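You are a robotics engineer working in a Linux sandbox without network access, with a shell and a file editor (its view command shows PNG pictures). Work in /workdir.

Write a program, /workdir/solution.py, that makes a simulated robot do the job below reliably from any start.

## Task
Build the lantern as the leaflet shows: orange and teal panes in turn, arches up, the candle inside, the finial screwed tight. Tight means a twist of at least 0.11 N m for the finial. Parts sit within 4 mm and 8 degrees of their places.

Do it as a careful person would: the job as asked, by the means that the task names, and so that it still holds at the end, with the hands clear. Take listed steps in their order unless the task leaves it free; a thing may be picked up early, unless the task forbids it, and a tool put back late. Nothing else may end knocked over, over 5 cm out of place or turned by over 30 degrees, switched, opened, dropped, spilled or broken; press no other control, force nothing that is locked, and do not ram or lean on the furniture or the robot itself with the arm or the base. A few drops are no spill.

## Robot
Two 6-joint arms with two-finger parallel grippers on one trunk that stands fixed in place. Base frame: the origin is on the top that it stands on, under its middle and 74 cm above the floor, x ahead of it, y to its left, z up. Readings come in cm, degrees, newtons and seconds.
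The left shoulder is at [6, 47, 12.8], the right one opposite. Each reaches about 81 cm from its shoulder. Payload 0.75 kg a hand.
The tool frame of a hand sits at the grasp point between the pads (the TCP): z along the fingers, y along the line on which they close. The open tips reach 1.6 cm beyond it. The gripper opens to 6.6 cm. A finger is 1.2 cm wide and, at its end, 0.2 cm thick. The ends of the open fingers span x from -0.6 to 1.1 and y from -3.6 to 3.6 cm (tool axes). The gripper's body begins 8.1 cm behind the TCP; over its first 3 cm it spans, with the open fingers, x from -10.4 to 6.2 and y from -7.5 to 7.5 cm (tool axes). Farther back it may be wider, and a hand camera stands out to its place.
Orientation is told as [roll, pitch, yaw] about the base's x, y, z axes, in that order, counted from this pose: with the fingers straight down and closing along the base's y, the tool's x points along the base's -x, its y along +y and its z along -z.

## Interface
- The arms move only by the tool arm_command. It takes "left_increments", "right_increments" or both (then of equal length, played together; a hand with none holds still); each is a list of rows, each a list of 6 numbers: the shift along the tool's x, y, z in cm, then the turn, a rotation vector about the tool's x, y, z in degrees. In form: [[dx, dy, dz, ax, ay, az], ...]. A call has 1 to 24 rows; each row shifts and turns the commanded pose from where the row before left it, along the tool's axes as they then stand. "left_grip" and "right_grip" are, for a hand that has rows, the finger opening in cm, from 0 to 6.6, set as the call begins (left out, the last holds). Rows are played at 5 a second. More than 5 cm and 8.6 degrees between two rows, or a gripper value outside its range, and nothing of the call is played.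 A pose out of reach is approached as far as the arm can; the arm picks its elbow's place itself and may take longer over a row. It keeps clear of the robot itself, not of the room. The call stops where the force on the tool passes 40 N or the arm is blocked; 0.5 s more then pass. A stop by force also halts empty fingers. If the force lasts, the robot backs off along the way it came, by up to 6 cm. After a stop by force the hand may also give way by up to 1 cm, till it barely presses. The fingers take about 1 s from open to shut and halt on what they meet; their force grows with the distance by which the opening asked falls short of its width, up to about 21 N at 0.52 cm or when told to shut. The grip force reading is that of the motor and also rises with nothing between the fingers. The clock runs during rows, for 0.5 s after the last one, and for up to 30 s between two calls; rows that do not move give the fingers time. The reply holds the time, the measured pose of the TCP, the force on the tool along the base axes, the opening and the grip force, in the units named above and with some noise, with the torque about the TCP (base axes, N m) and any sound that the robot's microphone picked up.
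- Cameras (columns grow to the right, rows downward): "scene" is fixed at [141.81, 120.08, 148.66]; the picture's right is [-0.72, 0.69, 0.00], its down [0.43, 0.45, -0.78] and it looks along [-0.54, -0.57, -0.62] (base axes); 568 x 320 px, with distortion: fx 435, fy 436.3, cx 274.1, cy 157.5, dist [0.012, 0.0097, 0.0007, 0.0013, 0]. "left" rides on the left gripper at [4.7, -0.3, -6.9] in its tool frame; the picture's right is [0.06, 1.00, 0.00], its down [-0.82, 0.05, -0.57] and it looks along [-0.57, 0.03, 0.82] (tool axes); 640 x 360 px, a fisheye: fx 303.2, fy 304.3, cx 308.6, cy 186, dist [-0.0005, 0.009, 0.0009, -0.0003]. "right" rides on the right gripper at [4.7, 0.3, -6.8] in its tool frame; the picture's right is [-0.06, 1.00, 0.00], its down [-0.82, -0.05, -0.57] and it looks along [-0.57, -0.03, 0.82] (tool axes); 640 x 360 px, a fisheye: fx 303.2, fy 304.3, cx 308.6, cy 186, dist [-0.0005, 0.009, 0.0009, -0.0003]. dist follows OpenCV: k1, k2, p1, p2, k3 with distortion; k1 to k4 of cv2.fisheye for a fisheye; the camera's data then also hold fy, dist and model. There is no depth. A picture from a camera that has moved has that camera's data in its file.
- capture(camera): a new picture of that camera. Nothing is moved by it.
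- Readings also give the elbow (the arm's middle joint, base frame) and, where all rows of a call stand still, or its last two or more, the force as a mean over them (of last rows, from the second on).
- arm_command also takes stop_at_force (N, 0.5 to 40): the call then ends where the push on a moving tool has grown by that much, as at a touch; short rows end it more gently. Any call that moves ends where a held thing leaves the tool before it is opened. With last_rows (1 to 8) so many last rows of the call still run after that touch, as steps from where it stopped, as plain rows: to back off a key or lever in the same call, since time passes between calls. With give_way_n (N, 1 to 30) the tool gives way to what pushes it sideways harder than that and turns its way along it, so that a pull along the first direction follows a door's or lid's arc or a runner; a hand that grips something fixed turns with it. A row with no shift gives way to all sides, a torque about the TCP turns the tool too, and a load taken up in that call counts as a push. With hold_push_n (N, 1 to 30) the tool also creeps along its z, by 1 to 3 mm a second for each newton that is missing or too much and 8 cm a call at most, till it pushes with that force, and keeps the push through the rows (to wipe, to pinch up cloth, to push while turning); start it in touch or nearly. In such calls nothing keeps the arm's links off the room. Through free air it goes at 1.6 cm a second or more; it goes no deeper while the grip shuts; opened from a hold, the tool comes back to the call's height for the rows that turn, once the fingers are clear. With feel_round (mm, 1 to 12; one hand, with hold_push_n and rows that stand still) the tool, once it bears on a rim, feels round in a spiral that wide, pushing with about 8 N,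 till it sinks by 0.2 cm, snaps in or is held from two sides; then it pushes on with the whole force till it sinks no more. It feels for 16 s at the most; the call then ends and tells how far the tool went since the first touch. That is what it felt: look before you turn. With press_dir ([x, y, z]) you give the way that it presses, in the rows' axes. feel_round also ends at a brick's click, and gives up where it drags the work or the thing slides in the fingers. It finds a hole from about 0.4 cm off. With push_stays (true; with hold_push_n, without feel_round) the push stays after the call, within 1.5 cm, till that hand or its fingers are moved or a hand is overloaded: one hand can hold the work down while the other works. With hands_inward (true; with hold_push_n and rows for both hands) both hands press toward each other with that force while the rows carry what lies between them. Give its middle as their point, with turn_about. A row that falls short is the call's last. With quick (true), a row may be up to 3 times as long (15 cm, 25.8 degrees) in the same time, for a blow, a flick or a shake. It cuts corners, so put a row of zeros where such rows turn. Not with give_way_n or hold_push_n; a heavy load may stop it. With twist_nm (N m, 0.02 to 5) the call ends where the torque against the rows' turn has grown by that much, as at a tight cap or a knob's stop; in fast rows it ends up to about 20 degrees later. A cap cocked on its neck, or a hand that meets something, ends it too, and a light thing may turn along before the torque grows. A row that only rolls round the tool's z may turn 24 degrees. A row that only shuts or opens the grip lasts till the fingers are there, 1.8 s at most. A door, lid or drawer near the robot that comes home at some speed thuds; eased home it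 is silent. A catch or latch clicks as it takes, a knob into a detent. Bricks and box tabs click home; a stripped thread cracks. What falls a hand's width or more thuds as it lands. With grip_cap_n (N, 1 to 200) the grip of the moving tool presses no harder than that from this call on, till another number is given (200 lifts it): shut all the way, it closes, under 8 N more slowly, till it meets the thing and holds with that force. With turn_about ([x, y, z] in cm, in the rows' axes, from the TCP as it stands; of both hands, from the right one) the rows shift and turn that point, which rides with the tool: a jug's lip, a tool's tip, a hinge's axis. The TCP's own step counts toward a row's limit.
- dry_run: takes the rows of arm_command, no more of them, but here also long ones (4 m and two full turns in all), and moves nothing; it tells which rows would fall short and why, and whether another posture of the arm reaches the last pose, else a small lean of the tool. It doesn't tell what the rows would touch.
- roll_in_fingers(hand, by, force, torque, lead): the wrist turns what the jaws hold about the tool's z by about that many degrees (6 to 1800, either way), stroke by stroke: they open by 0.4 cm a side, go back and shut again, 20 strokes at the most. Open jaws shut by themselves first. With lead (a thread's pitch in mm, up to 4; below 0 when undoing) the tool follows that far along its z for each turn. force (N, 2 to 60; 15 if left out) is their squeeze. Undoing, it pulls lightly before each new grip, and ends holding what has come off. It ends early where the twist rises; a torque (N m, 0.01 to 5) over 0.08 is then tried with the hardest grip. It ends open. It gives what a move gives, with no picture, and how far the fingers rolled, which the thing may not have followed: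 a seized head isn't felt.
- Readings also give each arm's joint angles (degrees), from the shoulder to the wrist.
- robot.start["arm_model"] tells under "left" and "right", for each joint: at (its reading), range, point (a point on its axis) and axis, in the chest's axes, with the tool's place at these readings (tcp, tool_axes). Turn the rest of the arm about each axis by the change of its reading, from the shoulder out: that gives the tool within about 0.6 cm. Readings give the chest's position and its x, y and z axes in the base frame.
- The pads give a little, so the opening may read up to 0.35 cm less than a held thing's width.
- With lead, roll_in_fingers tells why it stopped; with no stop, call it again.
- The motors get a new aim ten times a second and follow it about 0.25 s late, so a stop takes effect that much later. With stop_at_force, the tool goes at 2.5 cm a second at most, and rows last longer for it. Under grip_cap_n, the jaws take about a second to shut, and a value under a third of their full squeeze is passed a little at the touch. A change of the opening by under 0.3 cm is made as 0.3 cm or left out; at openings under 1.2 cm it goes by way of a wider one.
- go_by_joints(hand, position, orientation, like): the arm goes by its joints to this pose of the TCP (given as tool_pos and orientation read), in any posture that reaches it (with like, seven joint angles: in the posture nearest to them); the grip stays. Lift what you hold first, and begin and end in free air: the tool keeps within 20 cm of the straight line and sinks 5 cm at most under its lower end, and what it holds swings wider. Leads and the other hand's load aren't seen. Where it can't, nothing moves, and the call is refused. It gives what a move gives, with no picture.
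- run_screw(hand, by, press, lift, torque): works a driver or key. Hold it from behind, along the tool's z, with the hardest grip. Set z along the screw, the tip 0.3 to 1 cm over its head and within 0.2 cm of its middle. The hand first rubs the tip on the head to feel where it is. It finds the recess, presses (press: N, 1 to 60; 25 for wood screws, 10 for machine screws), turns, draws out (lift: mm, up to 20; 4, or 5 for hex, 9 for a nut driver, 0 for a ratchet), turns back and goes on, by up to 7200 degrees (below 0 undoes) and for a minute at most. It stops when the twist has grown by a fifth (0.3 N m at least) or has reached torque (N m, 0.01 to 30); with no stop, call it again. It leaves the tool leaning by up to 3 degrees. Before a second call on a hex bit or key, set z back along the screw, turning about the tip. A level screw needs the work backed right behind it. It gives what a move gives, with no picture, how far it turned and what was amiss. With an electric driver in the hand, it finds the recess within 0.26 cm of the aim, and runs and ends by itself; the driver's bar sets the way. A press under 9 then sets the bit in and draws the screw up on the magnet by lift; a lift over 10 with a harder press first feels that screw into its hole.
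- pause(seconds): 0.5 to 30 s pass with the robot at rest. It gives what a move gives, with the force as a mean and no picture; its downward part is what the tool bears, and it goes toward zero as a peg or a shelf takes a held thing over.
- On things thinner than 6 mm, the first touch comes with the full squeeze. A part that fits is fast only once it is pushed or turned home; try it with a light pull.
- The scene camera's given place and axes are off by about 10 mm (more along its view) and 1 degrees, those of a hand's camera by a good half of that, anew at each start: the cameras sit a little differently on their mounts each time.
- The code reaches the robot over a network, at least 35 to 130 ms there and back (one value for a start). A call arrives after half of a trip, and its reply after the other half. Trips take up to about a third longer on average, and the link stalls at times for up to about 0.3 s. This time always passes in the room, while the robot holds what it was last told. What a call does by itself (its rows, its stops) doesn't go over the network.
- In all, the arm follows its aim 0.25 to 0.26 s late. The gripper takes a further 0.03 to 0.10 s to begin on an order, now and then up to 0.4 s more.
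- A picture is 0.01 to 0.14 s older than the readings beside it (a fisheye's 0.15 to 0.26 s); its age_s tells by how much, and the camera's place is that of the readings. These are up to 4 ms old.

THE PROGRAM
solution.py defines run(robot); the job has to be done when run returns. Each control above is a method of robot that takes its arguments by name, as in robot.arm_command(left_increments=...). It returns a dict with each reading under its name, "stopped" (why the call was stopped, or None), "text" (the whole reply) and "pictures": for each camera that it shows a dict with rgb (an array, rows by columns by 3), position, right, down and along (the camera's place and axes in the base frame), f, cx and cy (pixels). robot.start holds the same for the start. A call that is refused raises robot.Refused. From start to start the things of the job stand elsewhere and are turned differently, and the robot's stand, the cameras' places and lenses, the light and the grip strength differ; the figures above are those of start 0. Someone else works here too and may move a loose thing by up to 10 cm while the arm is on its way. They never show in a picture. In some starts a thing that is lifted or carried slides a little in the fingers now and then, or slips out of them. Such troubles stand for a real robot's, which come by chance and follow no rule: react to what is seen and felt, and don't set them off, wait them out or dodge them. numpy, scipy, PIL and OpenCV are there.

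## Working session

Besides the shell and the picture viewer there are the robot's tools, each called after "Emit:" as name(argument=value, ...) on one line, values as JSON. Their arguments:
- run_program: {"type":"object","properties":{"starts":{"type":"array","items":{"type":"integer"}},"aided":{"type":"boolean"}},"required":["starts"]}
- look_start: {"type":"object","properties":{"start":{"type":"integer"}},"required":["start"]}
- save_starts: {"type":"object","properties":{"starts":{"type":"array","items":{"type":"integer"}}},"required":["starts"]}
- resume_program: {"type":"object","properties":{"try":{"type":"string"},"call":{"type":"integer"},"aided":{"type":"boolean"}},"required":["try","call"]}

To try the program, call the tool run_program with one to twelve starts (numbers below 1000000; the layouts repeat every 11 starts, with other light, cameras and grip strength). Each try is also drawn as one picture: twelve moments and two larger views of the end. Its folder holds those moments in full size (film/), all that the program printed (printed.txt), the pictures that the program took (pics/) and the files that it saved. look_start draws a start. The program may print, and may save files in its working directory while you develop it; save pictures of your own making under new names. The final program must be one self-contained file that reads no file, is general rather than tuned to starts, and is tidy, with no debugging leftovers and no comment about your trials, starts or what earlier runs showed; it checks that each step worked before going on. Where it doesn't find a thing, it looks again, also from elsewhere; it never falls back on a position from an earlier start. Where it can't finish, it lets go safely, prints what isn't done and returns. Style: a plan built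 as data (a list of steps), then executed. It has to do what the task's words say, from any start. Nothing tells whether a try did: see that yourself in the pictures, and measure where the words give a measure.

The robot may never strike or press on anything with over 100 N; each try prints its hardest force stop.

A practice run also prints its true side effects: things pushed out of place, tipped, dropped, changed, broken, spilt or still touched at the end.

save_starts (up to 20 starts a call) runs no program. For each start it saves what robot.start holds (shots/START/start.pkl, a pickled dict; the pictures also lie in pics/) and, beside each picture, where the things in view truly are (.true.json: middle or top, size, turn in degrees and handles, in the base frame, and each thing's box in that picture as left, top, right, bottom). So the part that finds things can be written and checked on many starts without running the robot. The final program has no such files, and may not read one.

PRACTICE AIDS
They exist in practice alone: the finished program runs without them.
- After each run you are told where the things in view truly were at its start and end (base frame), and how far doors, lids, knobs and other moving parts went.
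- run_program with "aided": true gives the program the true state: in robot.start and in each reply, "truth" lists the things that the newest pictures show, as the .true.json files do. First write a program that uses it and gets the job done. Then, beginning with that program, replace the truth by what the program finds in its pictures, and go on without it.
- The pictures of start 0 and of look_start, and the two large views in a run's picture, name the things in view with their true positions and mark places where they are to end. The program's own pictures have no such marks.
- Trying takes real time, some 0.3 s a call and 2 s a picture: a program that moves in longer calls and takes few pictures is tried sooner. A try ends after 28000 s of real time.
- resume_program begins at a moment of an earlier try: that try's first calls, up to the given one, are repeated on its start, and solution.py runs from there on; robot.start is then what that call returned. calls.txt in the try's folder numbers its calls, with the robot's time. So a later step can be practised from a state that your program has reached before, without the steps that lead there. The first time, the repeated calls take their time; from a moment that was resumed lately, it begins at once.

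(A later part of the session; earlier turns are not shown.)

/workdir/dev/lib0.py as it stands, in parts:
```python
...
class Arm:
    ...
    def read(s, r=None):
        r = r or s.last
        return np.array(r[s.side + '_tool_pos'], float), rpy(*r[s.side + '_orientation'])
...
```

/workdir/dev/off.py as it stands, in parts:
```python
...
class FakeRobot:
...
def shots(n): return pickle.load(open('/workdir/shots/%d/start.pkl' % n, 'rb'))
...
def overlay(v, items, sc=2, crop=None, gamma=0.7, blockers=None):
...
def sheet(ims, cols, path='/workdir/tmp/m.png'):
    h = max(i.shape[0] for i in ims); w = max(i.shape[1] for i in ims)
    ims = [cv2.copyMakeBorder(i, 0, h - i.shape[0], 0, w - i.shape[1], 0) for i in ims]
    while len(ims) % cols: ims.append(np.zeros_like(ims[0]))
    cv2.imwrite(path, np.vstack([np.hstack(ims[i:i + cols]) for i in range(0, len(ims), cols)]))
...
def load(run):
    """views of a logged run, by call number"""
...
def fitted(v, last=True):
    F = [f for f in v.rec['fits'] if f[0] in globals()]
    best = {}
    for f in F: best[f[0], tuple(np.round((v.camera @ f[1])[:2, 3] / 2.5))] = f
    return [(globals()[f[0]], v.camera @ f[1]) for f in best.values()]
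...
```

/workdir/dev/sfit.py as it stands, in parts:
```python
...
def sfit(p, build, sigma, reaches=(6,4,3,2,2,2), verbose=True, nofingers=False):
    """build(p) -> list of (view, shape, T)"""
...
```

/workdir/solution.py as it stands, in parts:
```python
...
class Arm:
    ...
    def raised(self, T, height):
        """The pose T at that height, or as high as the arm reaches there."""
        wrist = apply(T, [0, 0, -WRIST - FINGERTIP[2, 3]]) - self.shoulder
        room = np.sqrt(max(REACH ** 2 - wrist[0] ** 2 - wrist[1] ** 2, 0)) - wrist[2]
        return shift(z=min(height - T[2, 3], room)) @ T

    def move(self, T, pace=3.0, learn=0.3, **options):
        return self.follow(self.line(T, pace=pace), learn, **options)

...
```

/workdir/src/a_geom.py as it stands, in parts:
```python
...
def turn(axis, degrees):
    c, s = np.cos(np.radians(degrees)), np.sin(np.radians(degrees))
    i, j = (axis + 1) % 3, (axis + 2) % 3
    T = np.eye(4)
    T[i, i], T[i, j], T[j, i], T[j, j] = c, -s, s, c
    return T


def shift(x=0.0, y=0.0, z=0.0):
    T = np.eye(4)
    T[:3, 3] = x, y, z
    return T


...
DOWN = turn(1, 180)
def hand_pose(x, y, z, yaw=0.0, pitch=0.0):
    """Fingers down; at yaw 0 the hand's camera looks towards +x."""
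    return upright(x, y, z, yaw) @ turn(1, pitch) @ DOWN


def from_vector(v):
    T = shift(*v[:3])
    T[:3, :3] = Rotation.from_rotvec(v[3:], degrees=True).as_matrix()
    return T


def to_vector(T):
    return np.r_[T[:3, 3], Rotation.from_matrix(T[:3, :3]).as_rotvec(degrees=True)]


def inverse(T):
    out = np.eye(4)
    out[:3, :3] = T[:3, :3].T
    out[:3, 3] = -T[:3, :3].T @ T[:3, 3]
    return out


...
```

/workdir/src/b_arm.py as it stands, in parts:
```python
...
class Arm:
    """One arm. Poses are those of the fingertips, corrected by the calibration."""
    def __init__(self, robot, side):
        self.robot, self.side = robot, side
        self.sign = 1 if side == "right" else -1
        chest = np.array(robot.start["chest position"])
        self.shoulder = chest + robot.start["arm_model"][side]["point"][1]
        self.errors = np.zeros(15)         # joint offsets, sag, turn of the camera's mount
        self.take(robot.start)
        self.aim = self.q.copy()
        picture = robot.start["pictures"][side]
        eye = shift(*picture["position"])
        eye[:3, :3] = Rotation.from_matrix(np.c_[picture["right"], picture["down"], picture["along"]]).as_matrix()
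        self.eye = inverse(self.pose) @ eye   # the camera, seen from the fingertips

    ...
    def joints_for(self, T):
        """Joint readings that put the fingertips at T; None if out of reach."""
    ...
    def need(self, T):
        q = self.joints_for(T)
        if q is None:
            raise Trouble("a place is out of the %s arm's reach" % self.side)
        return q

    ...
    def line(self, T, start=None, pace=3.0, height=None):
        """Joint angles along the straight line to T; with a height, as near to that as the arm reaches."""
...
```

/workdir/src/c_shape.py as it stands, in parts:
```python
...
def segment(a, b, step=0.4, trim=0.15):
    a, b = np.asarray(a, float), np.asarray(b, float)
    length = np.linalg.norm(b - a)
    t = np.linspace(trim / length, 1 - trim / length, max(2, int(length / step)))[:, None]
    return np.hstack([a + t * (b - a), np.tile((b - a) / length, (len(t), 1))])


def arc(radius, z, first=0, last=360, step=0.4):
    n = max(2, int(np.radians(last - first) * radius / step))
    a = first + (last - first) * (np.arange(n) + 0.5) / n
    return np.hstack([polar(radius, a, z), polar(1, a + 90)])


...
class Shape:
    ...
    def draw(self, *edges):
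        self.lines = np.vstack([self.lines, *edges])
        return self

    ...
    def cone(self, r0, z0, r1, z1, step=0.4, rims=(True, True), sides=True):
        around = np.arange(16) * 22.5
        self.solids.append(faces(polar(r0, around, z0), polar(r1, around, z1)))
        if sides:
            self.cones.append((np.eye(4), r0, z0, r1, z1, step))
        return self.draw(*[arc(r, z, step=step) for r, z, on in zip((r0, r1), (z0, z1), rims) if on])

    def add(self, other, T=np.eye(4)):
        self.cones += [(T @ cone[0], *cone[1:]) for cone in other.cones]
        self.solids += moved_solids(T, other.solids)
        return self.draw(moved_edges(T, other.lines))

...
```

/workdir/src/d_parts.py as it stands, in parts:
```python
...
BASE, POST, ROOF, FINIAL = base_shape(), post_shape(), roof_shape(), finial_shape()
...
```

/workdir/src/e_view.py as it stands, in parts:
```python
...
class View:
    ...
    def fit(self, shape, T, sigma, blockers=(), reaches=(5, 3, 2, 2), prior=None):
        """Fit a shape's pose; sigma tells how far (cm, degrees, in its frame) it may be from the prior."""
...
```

View /workdir/tmp/m.png

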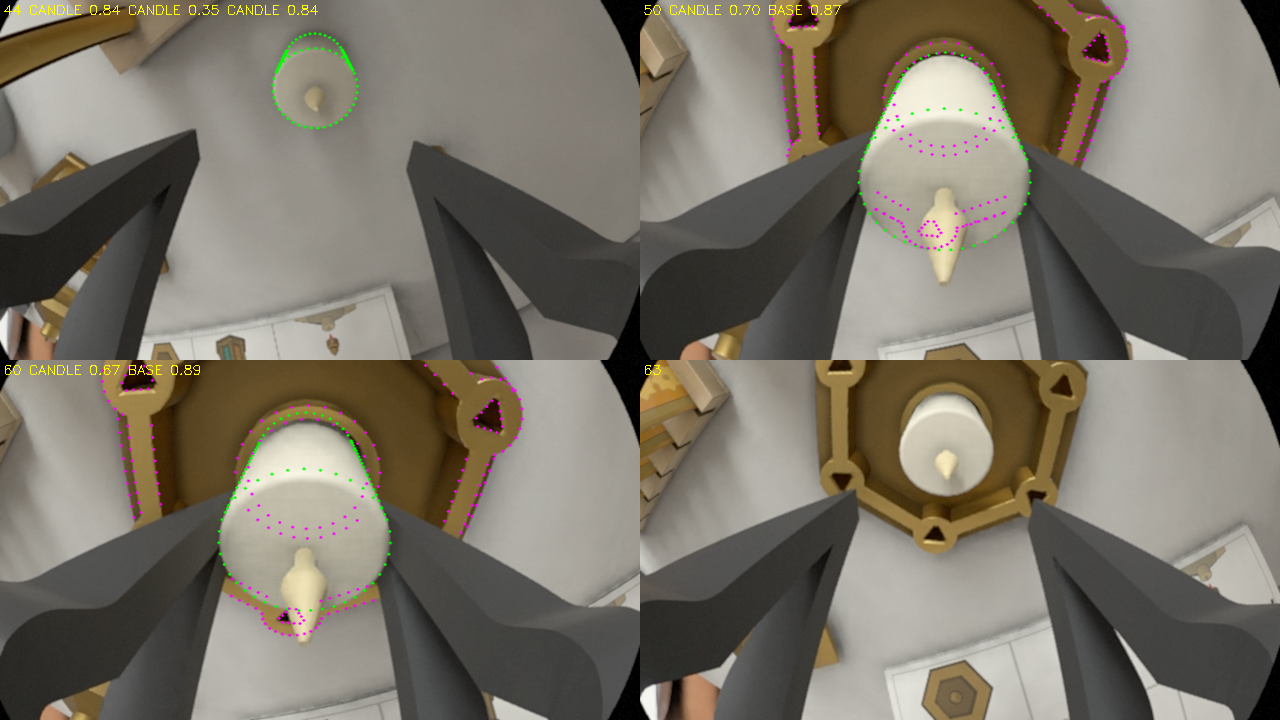

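```bash
cd /workdir && cat > tmp/t.py <<'E'
exec(open('dev/off.py').read())
for run in (13,14):
    L,V=load(run)
    for n,name,kw,r in L['calls']:
        if name!='capture' and (r['left_joint angles'][1]<-24 or 'leant' in r['text']): print(run,n,r['left_joint angles'][:4],r['left_elbow'],[l for l in r['text'].split('\n') if 'leant' in l or 'hardest' in l])
for n,r in pickle.load(open('runs/005_start4/log.pkl','rb')):
    m=r['move']
    if m['left_joint angles'][1]<-24: print(n,m['left_joint angles'][:4],m['left_elbow'],[l for l in m['text'].split('\n') if 'leant' in l or 'hardest' in l])
for n in range(11):
    s=shots(n); print(n,s['left_joint angles'][:2],s['right_joint angles'][:2],s['left_elbow'],s['right_elbow'])
sheet([shots(n)['pictures']['scene']['rgb'][:,:,::-1] for n in range(11)],3)
E
python3 tmp/t.py; ls runs/014_start4/film
```

```text
13 58 [72.9, -32.3, 0.0, 129.3] [2.69, 57.5, 41.31] ['the left upper arm leant on something, up to 40 N', 'hardest press of base, trunk or arm so far: 40 N']
13 60 [72.9, -32.4, 0.0, 132.3] [2.81, 57.51, 41.3] ['the left upper arm leant on something, up to 13 N', 'hardest press of base, trunk or arm so far: 40 N']
13 61 [72.9, -32.4, 0.0, 132.6] [2.81, 57.51, 41.3] ['the left upper arm leant on something, up to 23 N', 'hardest press of base, trunk or arm so far: 40 N']
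13 62 [72.9, -32.3, 0.0, 132.8] [2.81, 57.51, 41.3] ['the left upper arm leant on something, up to 24 N', 'hardest press of base, trunk or arm so far: 40 N']
13 63 [72.9, -32.4, 0.0, 132.8] [2.81, 57.51, 41.3] ['the left upper arm leant on something, up to 23 N', 'hardest press of base, trunk or arm so far: 40 N']
13 64 [72.9, -32.4, 0.0, 132.9] [2.81, 57.51, 41.3] ['the left upper arm leant on something, up to 25 N', 'hardest press of base, trunk or arm so far: 40 N']
13 65 [72.9, -32.4, 0.0, 133.1] [2.81, 57.51, 41.3] ['the left upper arm leant on something, up to 30 N', 'hardest press of base, trunk or arm so far: 40 N']
13 66 [72.9, -32.4, 0.0, 133.1] [2.81, 57.51, 41.3] ['the left upper arm leant on something, up to 34 N', 'hardest press of base, trunk or arm so far: 40 N']
13 67 [72.9, -32.4, 0.0, 133.1] [2.81, 57.51, 41.3] ['the left upper arm leant on something, up to 33 N', 'hardest press of base, trunk or arm so far: 40 N']
13 68 [71.2, -31.1, 0.0, 139.7] [2.61, 56.81, 41.6] ['the left upper arm leant on something, up to 32 N', 'hardest press of base, trunk or arm so far: 40 N']
13 69 [71.9, -30.8, 0.0, 139.7] [2.78, 56.68, 41.6] ['hardest press of base, trunk or arm so far: 40 N']
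13 70 [71.9, -30.8, 0.0, 139.7] [2.78, 56.68, 41.6] ['hardest press of base, trunk or arm so far: 40 N']
13 71 [71.9, -30.8, 0.0, 139.7] [2.78, 56.68, 41.6] ['hardest press of base, trunk or arm so far: 40 N']
13 72 [72.1, -30.8, 0.0, 139.6] [2.91, 56.79, 41.6] ['hardest press of base, trunk or arm so far: 40 N']
13 73 [72.3, -30.8, 0.0, 139.6] [2.91, 56.79, 41.6] ['hardest press of base, trunk or arm so far: 40 N']
13 74 [72.3, -30.8, 0.0, 139.6] [2.91, 56.79, 41.6] ['hardest press of base, trunk or arm so far: 40 N']
13 76 [72.4, -31.9, 0.0, 138.0] [2.7, 57.3, 41.42] ['hardest press of base, trunk or arm so far: 40 N']
13 78 [72.3, -32.3, 0.0, 134.9] [2.6, 57.49, 41.3] ['the left upper arm leant on something, up to 43 N', 'hardest press of base, trunk or arm so far: 43 N']
13 80 [72.2, -32.4, 0.0, 123.8] [2.6, 57.49, 41.3] ['the left upper arm leant on something, up to 46 N', 'hardest press of base, trunk or arm so far: 45 N']
14 64 [73.7, -32.3, 0.0, 129.7] [2.91, 57.6, 41.31] ['the left upper arm leant on something, up to 41 N', 'hardest press of base, trunk or arm so far: 37 N']
lp01 [77.3, -28.7, 0.0, 121.3] [4.0, 56.01, 41.99] []
lp03 [84.4, -32.4, 0.0, 123.1] [4.88, 58.0, 41.29] ['the left upper arm leant on something, up to 26 N']
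lp05 [91.5, -29.9, 0.0, 122.4] [6.31, 56.81, 41.79] []
lp06 [76.2, -28.5, 0.0, 128.2] [3.78, 55.8, 42.01] []
lp07 [91.3, -24.6, 0.0, 118.2] [6.21, 54.1, 42.6] []
0 [55.6, 36.0] [40.4, 6.1] [18.71, 28.48, 33.59] [12.99, -41.08, 41.99]
1 [61.0, 21.1] [35.8, 8.3] [13.91, 32.7, 38.71] [14.31, -41.0, 41.6]
2 [55.4, 34.9] [37.4, -4.8] [18.49, 28.79, 33.99] [8.69, -44.89, 43.19]
3 [9.4, -17.3] [64.4, 45.8] [2.82, 47.49, 43.2] [17.1, -23.9, 29.5]
4 [27.7, -15.2] [63.6, 37.1] [4.1, 48.0, 43.31] [16.1, -26.5, 33.11]
5 [22.6, -21.5] [-0.1, -3.8] [1.01, 49.08, 42.9] [10.01, -46.98, 43.11]
6 [63.7, 36.9] [11.1, -1.1] [16.1, 26.62, 33.19] [11.31, -46.0, 42.91]
7 [40.9, 8.1] [51.7, 14.5] [13.59, 40.4, 41.71] [14.22, -36.59, 40.38]
8 [56.1, 40.0] [38.0, -2.5] [19.31, 27.21, 31.9] [9.68, -44.18, 43.0]
9 [0.2, -4.0] [11.3, -20.1] [9.9, 46.98, 43.11] [1.39, -47.9, 43.02]
10 [55.9, 37.8] [17.2, 8.3] [19.01, 27.89, 32.8] [15.81, -44.0, 41.59]
00_0s.png
01_14s.png
02_19s.png
03_32s.png
04_46s.png
05_51s.png
06_63s.png
07_69s.png
08_81s.png
09_98s.png
10_103s.png
11_115s.png
```

View /workdir/tmp/m.png

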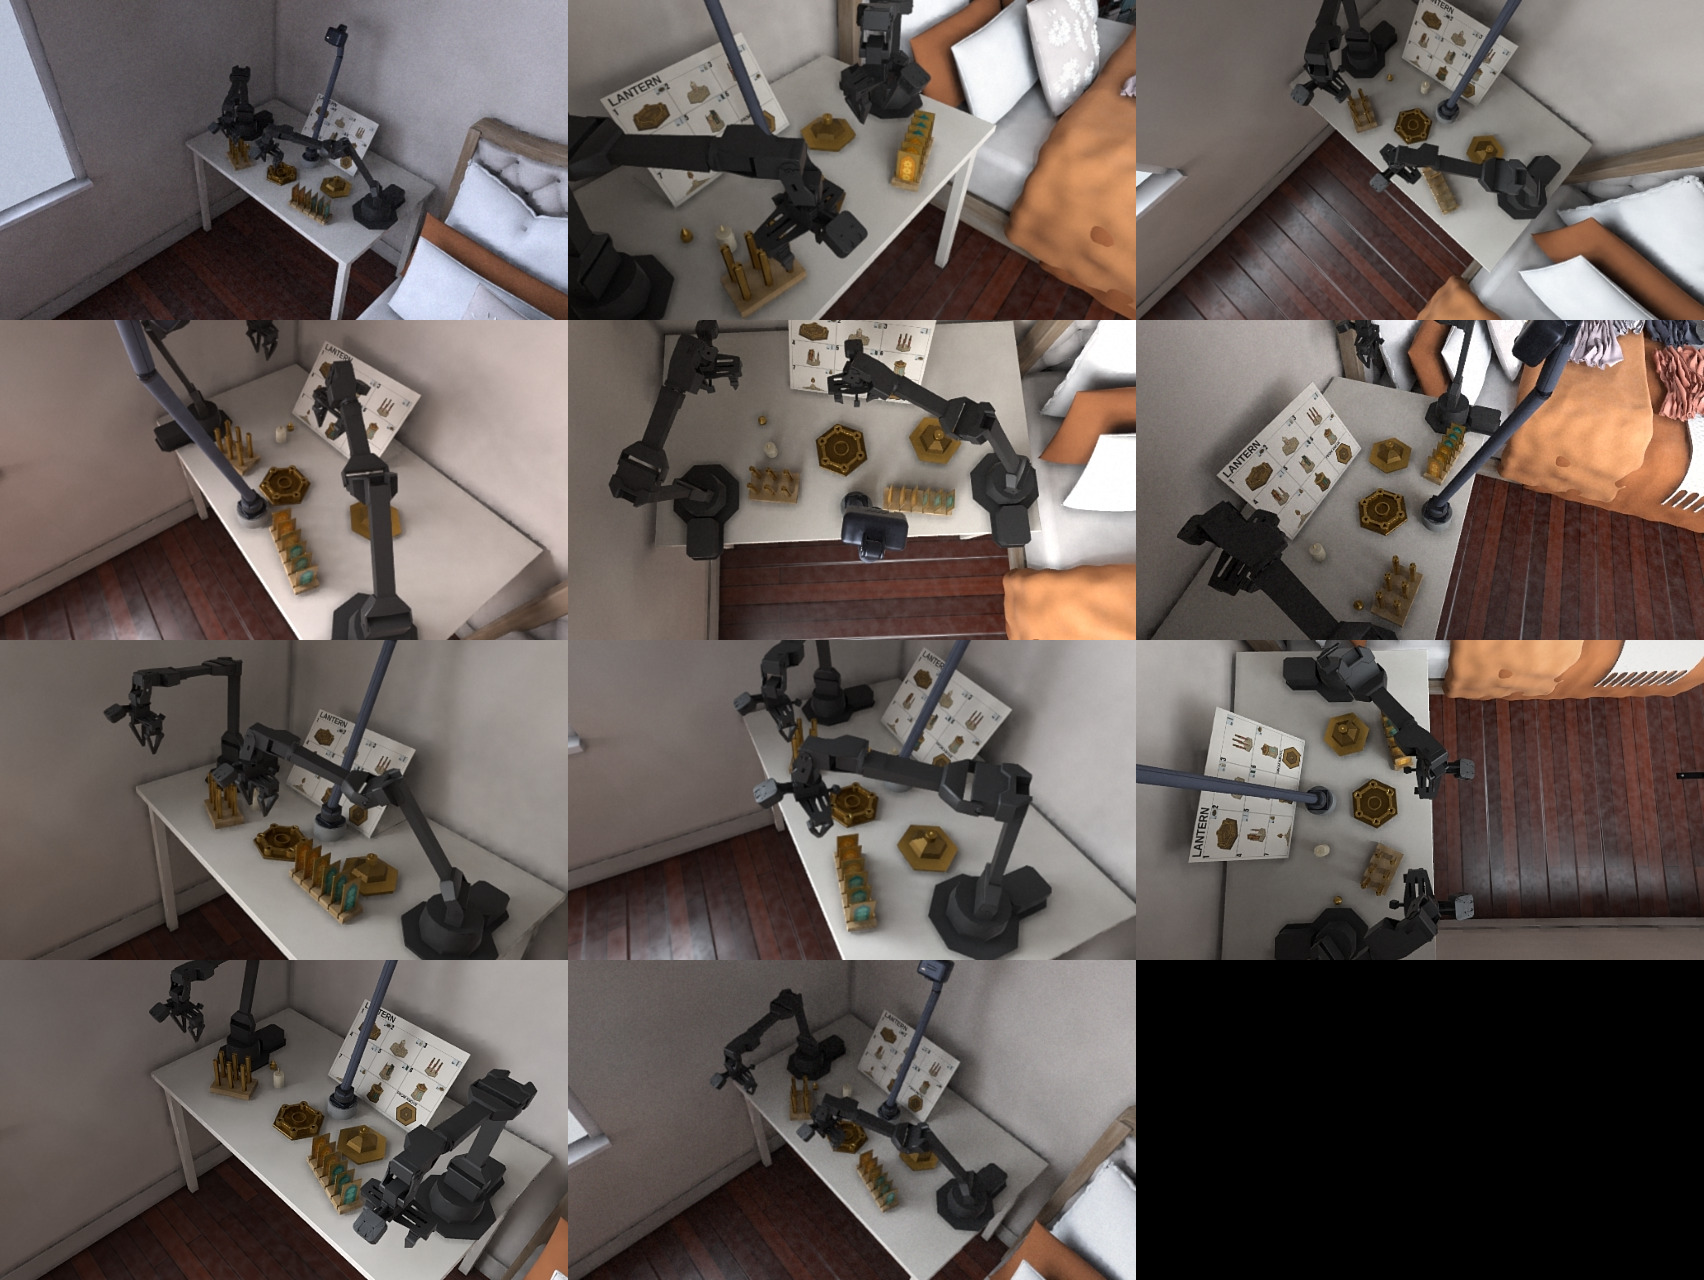

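View /workdir/runs/014_start4/film.png

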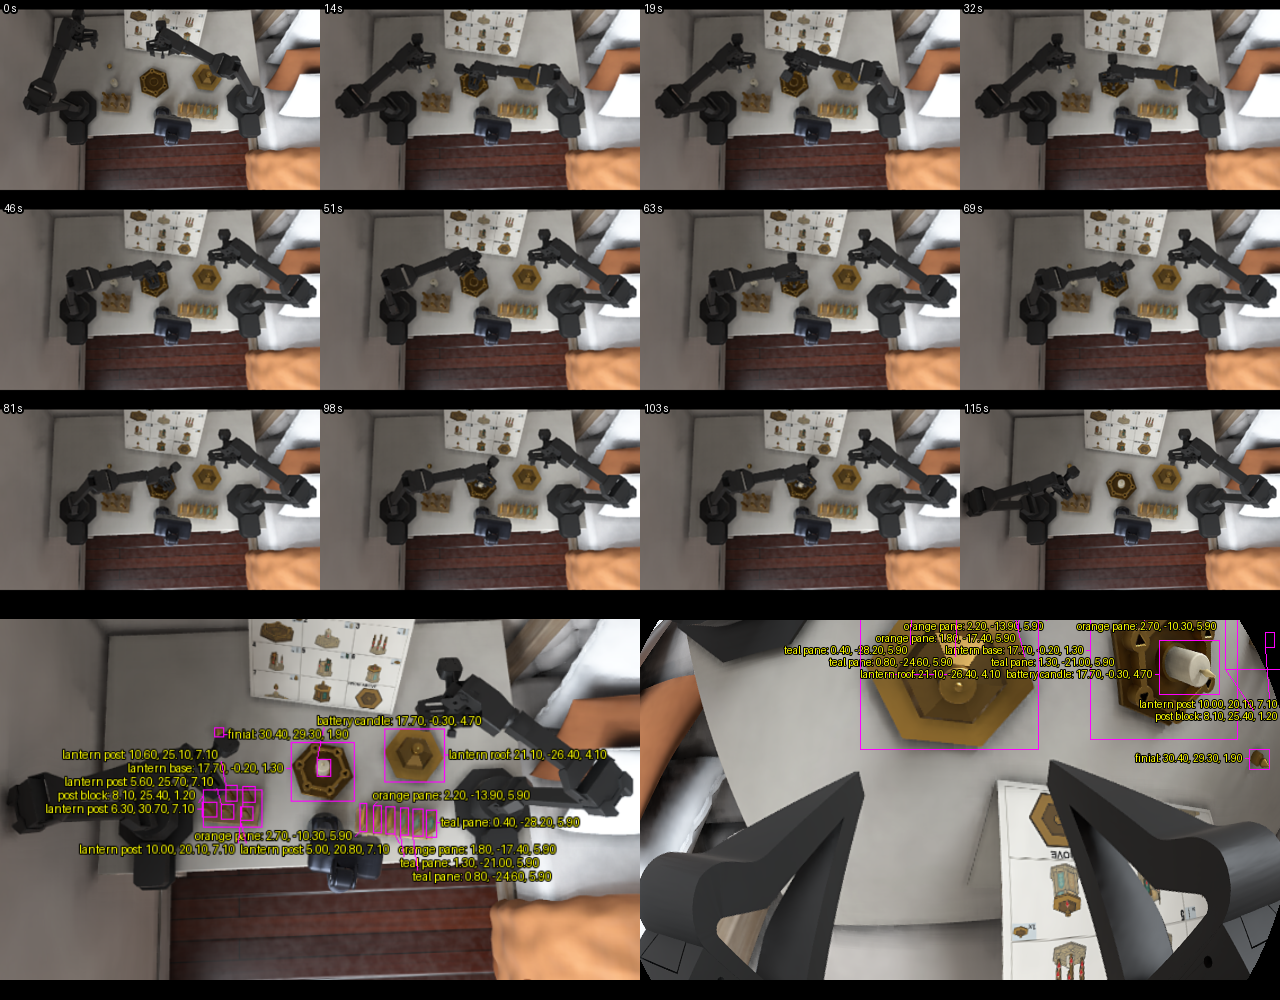

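```bash
cd /workdir
cat > tmp/t.py <<'E'
exec(open('dev/off.py').read())
ims=[]
for n in range(11):
    p=shots(n)['pictures']['scene']; s=3
    Y,X=np.meshgrid(np.arange(80,-80,-1/s),np.arange(70,-45,-1/s)); P=np.stack([X,Y,0*X],-1)-p['position']
    c=P@np.c_[p['right'],p['down'],p['along']]; z=np.maximum(c[...,2],1e-3)
    a=c[...,:2]/z[...,None]; r2=(a**2).sum(-1); d=p.get('dist',[0]*5); a=a*(1+d[0]*r2+d[1]*r2*r2)[...,None]
    uv=a*[p['f'],p.get('fy',p['f'])]+[p['cx'],p['cy']]; uv[r2>1.5]=-9
    im=cv2.remap(np.clip(255*(p['rgb'][:,:,::-1]/255.)**.7,0,255).astype(np.uint8),uv.astype(np.float32),None,cv2.INTER_LINEAR)
    for y in (-70,-60,-50,50,60,70): cv2.line(im,((80-y)*s,0),((80-y)*s,999),(0,255,0) if abs(y)==60 else (255,200,0),1)
    cv2.line(im,(0,70*s),(999,70*s),(0,255,0)); cv2.putText(im,str(n),(5,20),0,.7,(0,255,255),2); ims.append(im)
sheet(ims,3)
E
python3 tmp/t.py
```

```text
(no output)
```

View /workdir/tmp/m.png

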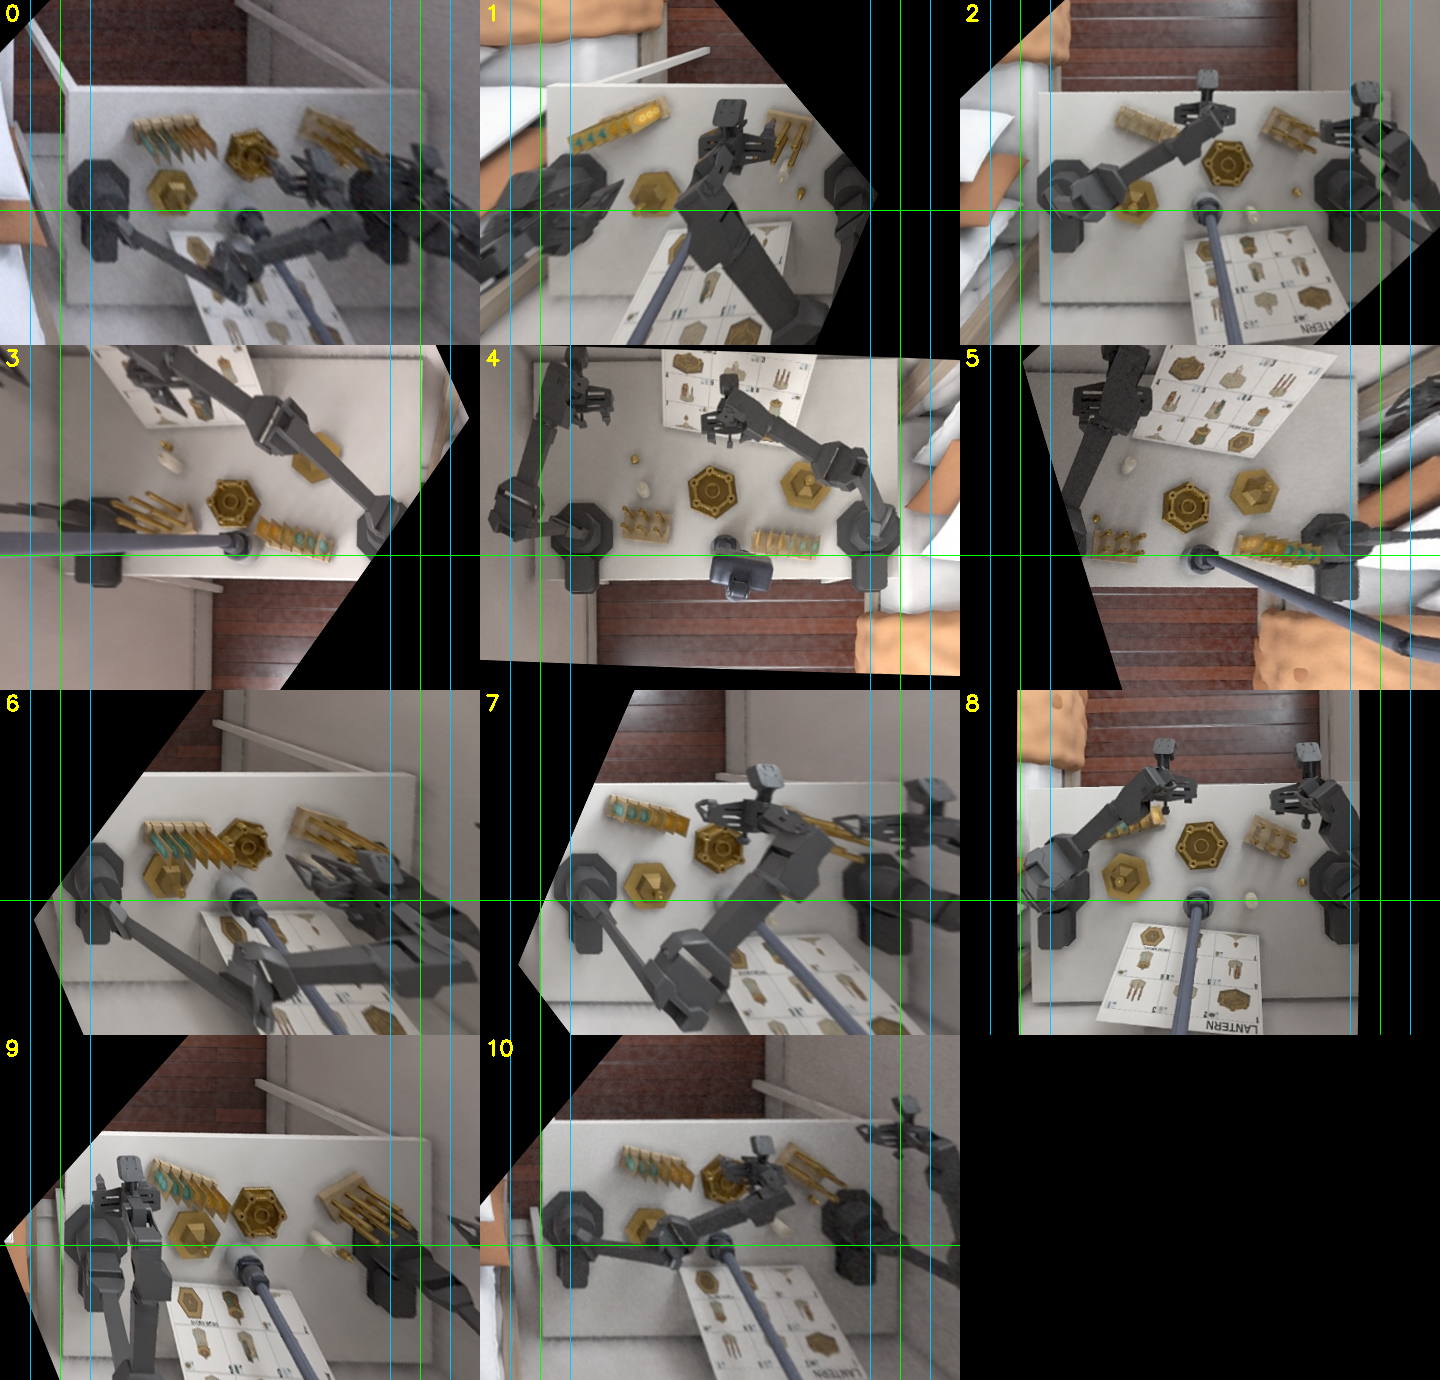

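```bash
cd /workdir && cat > tmp/t.py <<'E'
exec(open('dev/off.py').read()); exec(open('dev/sfit.py').read())
L,V=load(14)
base=lambda v:[T for s,T in fitted(v) if s is BASE][0]
def candle(r,h,rf,zf,z0): return Shape().cone(r,0,r,h,.3).cone(.13,z0,rf,zf,.2,(0,0)).cone(rf,zf,.03,7.8,.2,(0,0))
b63=V[63].fit(BASE,base(V[60]),[1,1,1,1,1,1]).pose
Ts=[(V[60],base(V[60])@shift(z=.8)),(V[63],b63@shift(z=.8))]
def build(p): return [(v,candle(*p[:5]),T@from_vector(p[5+6*i:11+6*i])) for i,(v,T) in enumerate(Ts)]
p,s=sfit([1.9,5.9,.4,6.8,6.2]+[0]*12,build,[.1,1,.2,.3,.3]+[.1,.1,.03,.3,.3,.01]*2,reaches=(10,8,6,4,3,2,2));print(p,s[:5])
ims=[overlay(v,[(sh,T)],2,(200,0,420,300)) for v,sh,T in build(p)]
L,V=load(13)
def post(r,g,d,rt,peg):
    top=12.7; a=np.degrees(np.arcsin(g/r))+3; m=np.sqrt(r*r-g*g)
    third=Shape().draw(arc(rt,top,a,120-a,.22),arc(r,peg,a,120-a,.1),segment([d,-g,top],[d,g,top],.13,.08))
    for s in (-1,1): third.draw(segment([d,s*g,top],[m,s*g,top],.13,.1),segment([m,s*g,peg],[m,s*g,top],.7,.4))
    sh=Shape()
    for k in range(3): sh.add(third,turn(2,120*k))
    return sh.cone(r,peg,r,top,.7,rims=(False,False))
Ts=[(V[n],fitted(V[n])[0][1]) for n in (75,77,79,81,90)]
def build(p): return [(v,post(*p[:5]),T@from_vector(p[5+6*i:11+6*i])) for i,(v,T) in enumerate(Ts)]
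p,s=sfit([.9,.2,.34,.88,1.8]+[0]*30,build,[.005,.1,.1,.1,.1]+[.2,.2,.2,1,1,3]*5,reaches=(5,4,3,2,2));print(p[:5],s[:5])
for v,sh,T in build(p): print(to_vector(inverse(v.hand)@T@shift(z=12.7)@DOWN), (inverse(v.hand)@T)[:3,3])
ims+=[overlay(v,[(sh,T)],2.8,(235,45,375,255)) for v,sh,T in build(p)[3:]]
sheet(ims,4)
def lean(q): return 30*np.sin(np.radians(-q[1]))*np.sin(np.radians(q[0]))+3.5*abs(np.cos(np.radians(q[0])))
for n in range(11):
    rb=FakeRobot(shots(n)); T={}
    for f in glob.glob('shots/%d/pics/*.true.json'%n):
        t=json.load(open(f)); t=t if isinstance(t,list) else t.get('things',t)
        for x in t: T[x['name'],tuple(x['centre'])]=x
    out=[]
    for (name,c),x in sorted(T.items()):
        if not any(k in name for k in('lantern post','fini','cand','roof','teal')): continue
        a=Arm(rb,'left' if c[1]>0 else 'right'); yaw=np.degrees(np.arctan2(c[1]-a.shoulder[1],c[0]-a.shoulder[0])); need=[]
        for Lm in (9.5,12.5):
            for pit in range(0,50,2):
                qs=[a.joints_for(hand_pose(c[0],c[1],z,yaw,pit)) for z in ((10,24) if 'post' in name or 'teal' in name else (3,14))]
                if all(q is not None and lean(q)<Lm for q in qs): break
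            need.append(pit)
        if need[0] or 'cand' in name or 'fini' in name: out.append('%s(%.0f,%.0f)%d/%d'%(name.split()[-1][:4],c[0],c[1],*need))
    print(n,' '.join(out))
E
python3 tmp/t.py
```

```text
share 0.656 n 212 med 0.174
[ 1.879  5.636  0.457  6.622  5.859  0.07  -0.044  0.015  0.121 -0.042  0.     0.045 -0.017 -0.007  0.167  0.168 -0.   ] [0.012 0.055 0.011 0.054 0.08 ]
share 0.749 n 736 med 0.331
[0.899 0.203 0.335 0.874 1.775] [0.004 0.003 0.005 0.007 0.082]
[ -0.038   0.035  -2.955   0.415   0.769 -22.922] [ 0.11  -0.089  9.744]
[ -0.037   0.031  -2.948   0.428   0.449 -22.801] [ 0.041 -0.081  9.752]
[ -0.036   0.03   -2.947   0.326   0.609 -23.029] [ 0.081 -0.067  9.753]
[ -0.042   0.033  -2.939   0.358   0.727 -23.358] [ 0.099 -0.077  9.76 ]
[ -0.108   0.023  -2.968   0.196   0.925 -22.512] [ 0.083 -0.059  9.73 ]
0 fini(17,-33)20/10 post(24,-32)6/0 roof(6,23)2/0
1 cand(13,-24)6/0 fini(3,-29)20/12 post(22,-29)6/0
2 cand(-2,-15)0/0 fini(5,-31)24/16 post(22,-31)8/0 roof(2,24)6/0
3 cand(27,23)0/0 fini(33,26)0/0 post(4,28)22/12 post(5,24)8/0 post(9,30)26/16 post(10,25)12/2 pane(-0,-27)16/8 pane(1,-24)8/0
4 cand(20,26)2/0 fini(30,29)0/0 post(6,26)14/4 post(6,31)28/18 post(11,25)12/2 post(11,30)26/16 pane(0,-28)20/10 pane(1,-25)10/2
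5 cand(31,23)0/0 fini(14,33)26/18 post(1,22)4/0 post(2,27)18/8 post(2,32)34/24 post(6,22)2/0 post(7,27)16/8 post(7,32)32/22 pane(1,-33)32/22 pane(2,-29)24/14 pane(3,-26)14/4
6 cand(11,-25)10/2 post(18,-32)20/8 post(20,-28)8/0 post(23,-34)8/0 pane(20,28)8/0
7 cand(-2,-8)0/0 post(20,-25)4/0 roof(6,26)12/4
8 cand(1,-17)0/0 fini(6,-34)32/24 post(17,-27)12/2 post(21,-29)8/0 roof(9,24)8/0
9 cand(7,-24)8/0 fini(2,-34)30/22 post(16,-31)22/10 post(18,-35)22/10 post(20,-28)8/0 post(21,-40)10/0 post(23,-33)8/0
10 cand(5,-21)0/0 fini(13,-33)28/18 post(19,-32)16/4 post(22,-28)2/0 post(23,-35)8/0
```

View /workdir/tmp/m.png

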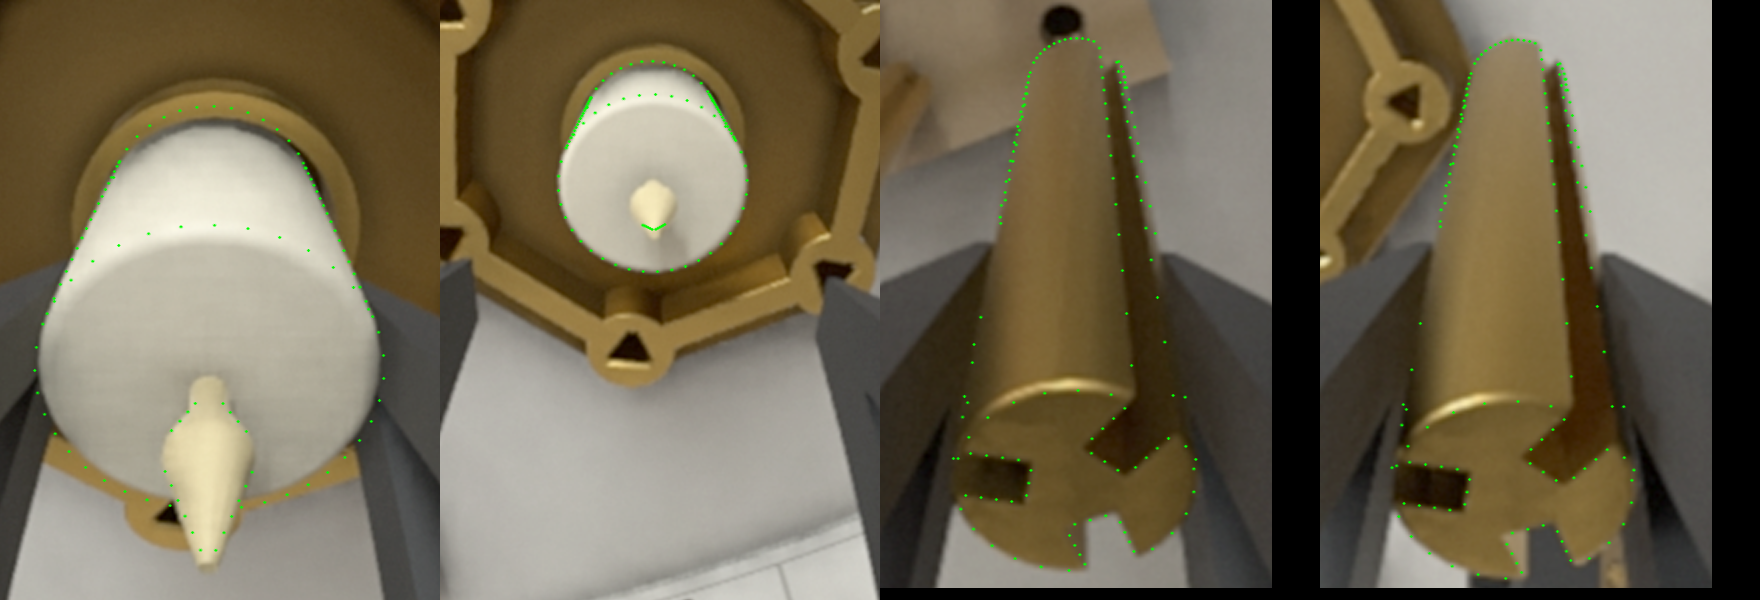

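```bash
cd /workdir && cat > dev/e9.py <<'E'
def lean(q): return 30*np.sin(np.radians(-q[1]))*np.sin(np.radians(q[0]))+3.5*abs(np.cos(np.radians(q[0])))
def run(robot):
    for side in ('left', 'right'):
        A = Arm(robot, side); s = A.sign
        A.move(A.raised(A.pose, 26)); A.move(hand_pose(9, -s * 20, 26, 80 * s)); hit = False
        for r in np.arange(25, 11, -0.7):
            A.move(hand_pose(8, -s * (47 - r), 26, 80 * s), learn=0)
            if 'leant' in A.reply['text'] or A.reply['stopped']: hit = True; break
        print(side, hit, round(lean(A.q), 1), [l for l in A.reply['text'].split('\n') if 'leant' in l], A.reply['stopped'])
        A.move(hand_pose(25, -s * 28, 26, 0))
E
cat src/*.py dev/e9.py > solution.py
```

```text
(no output)
```

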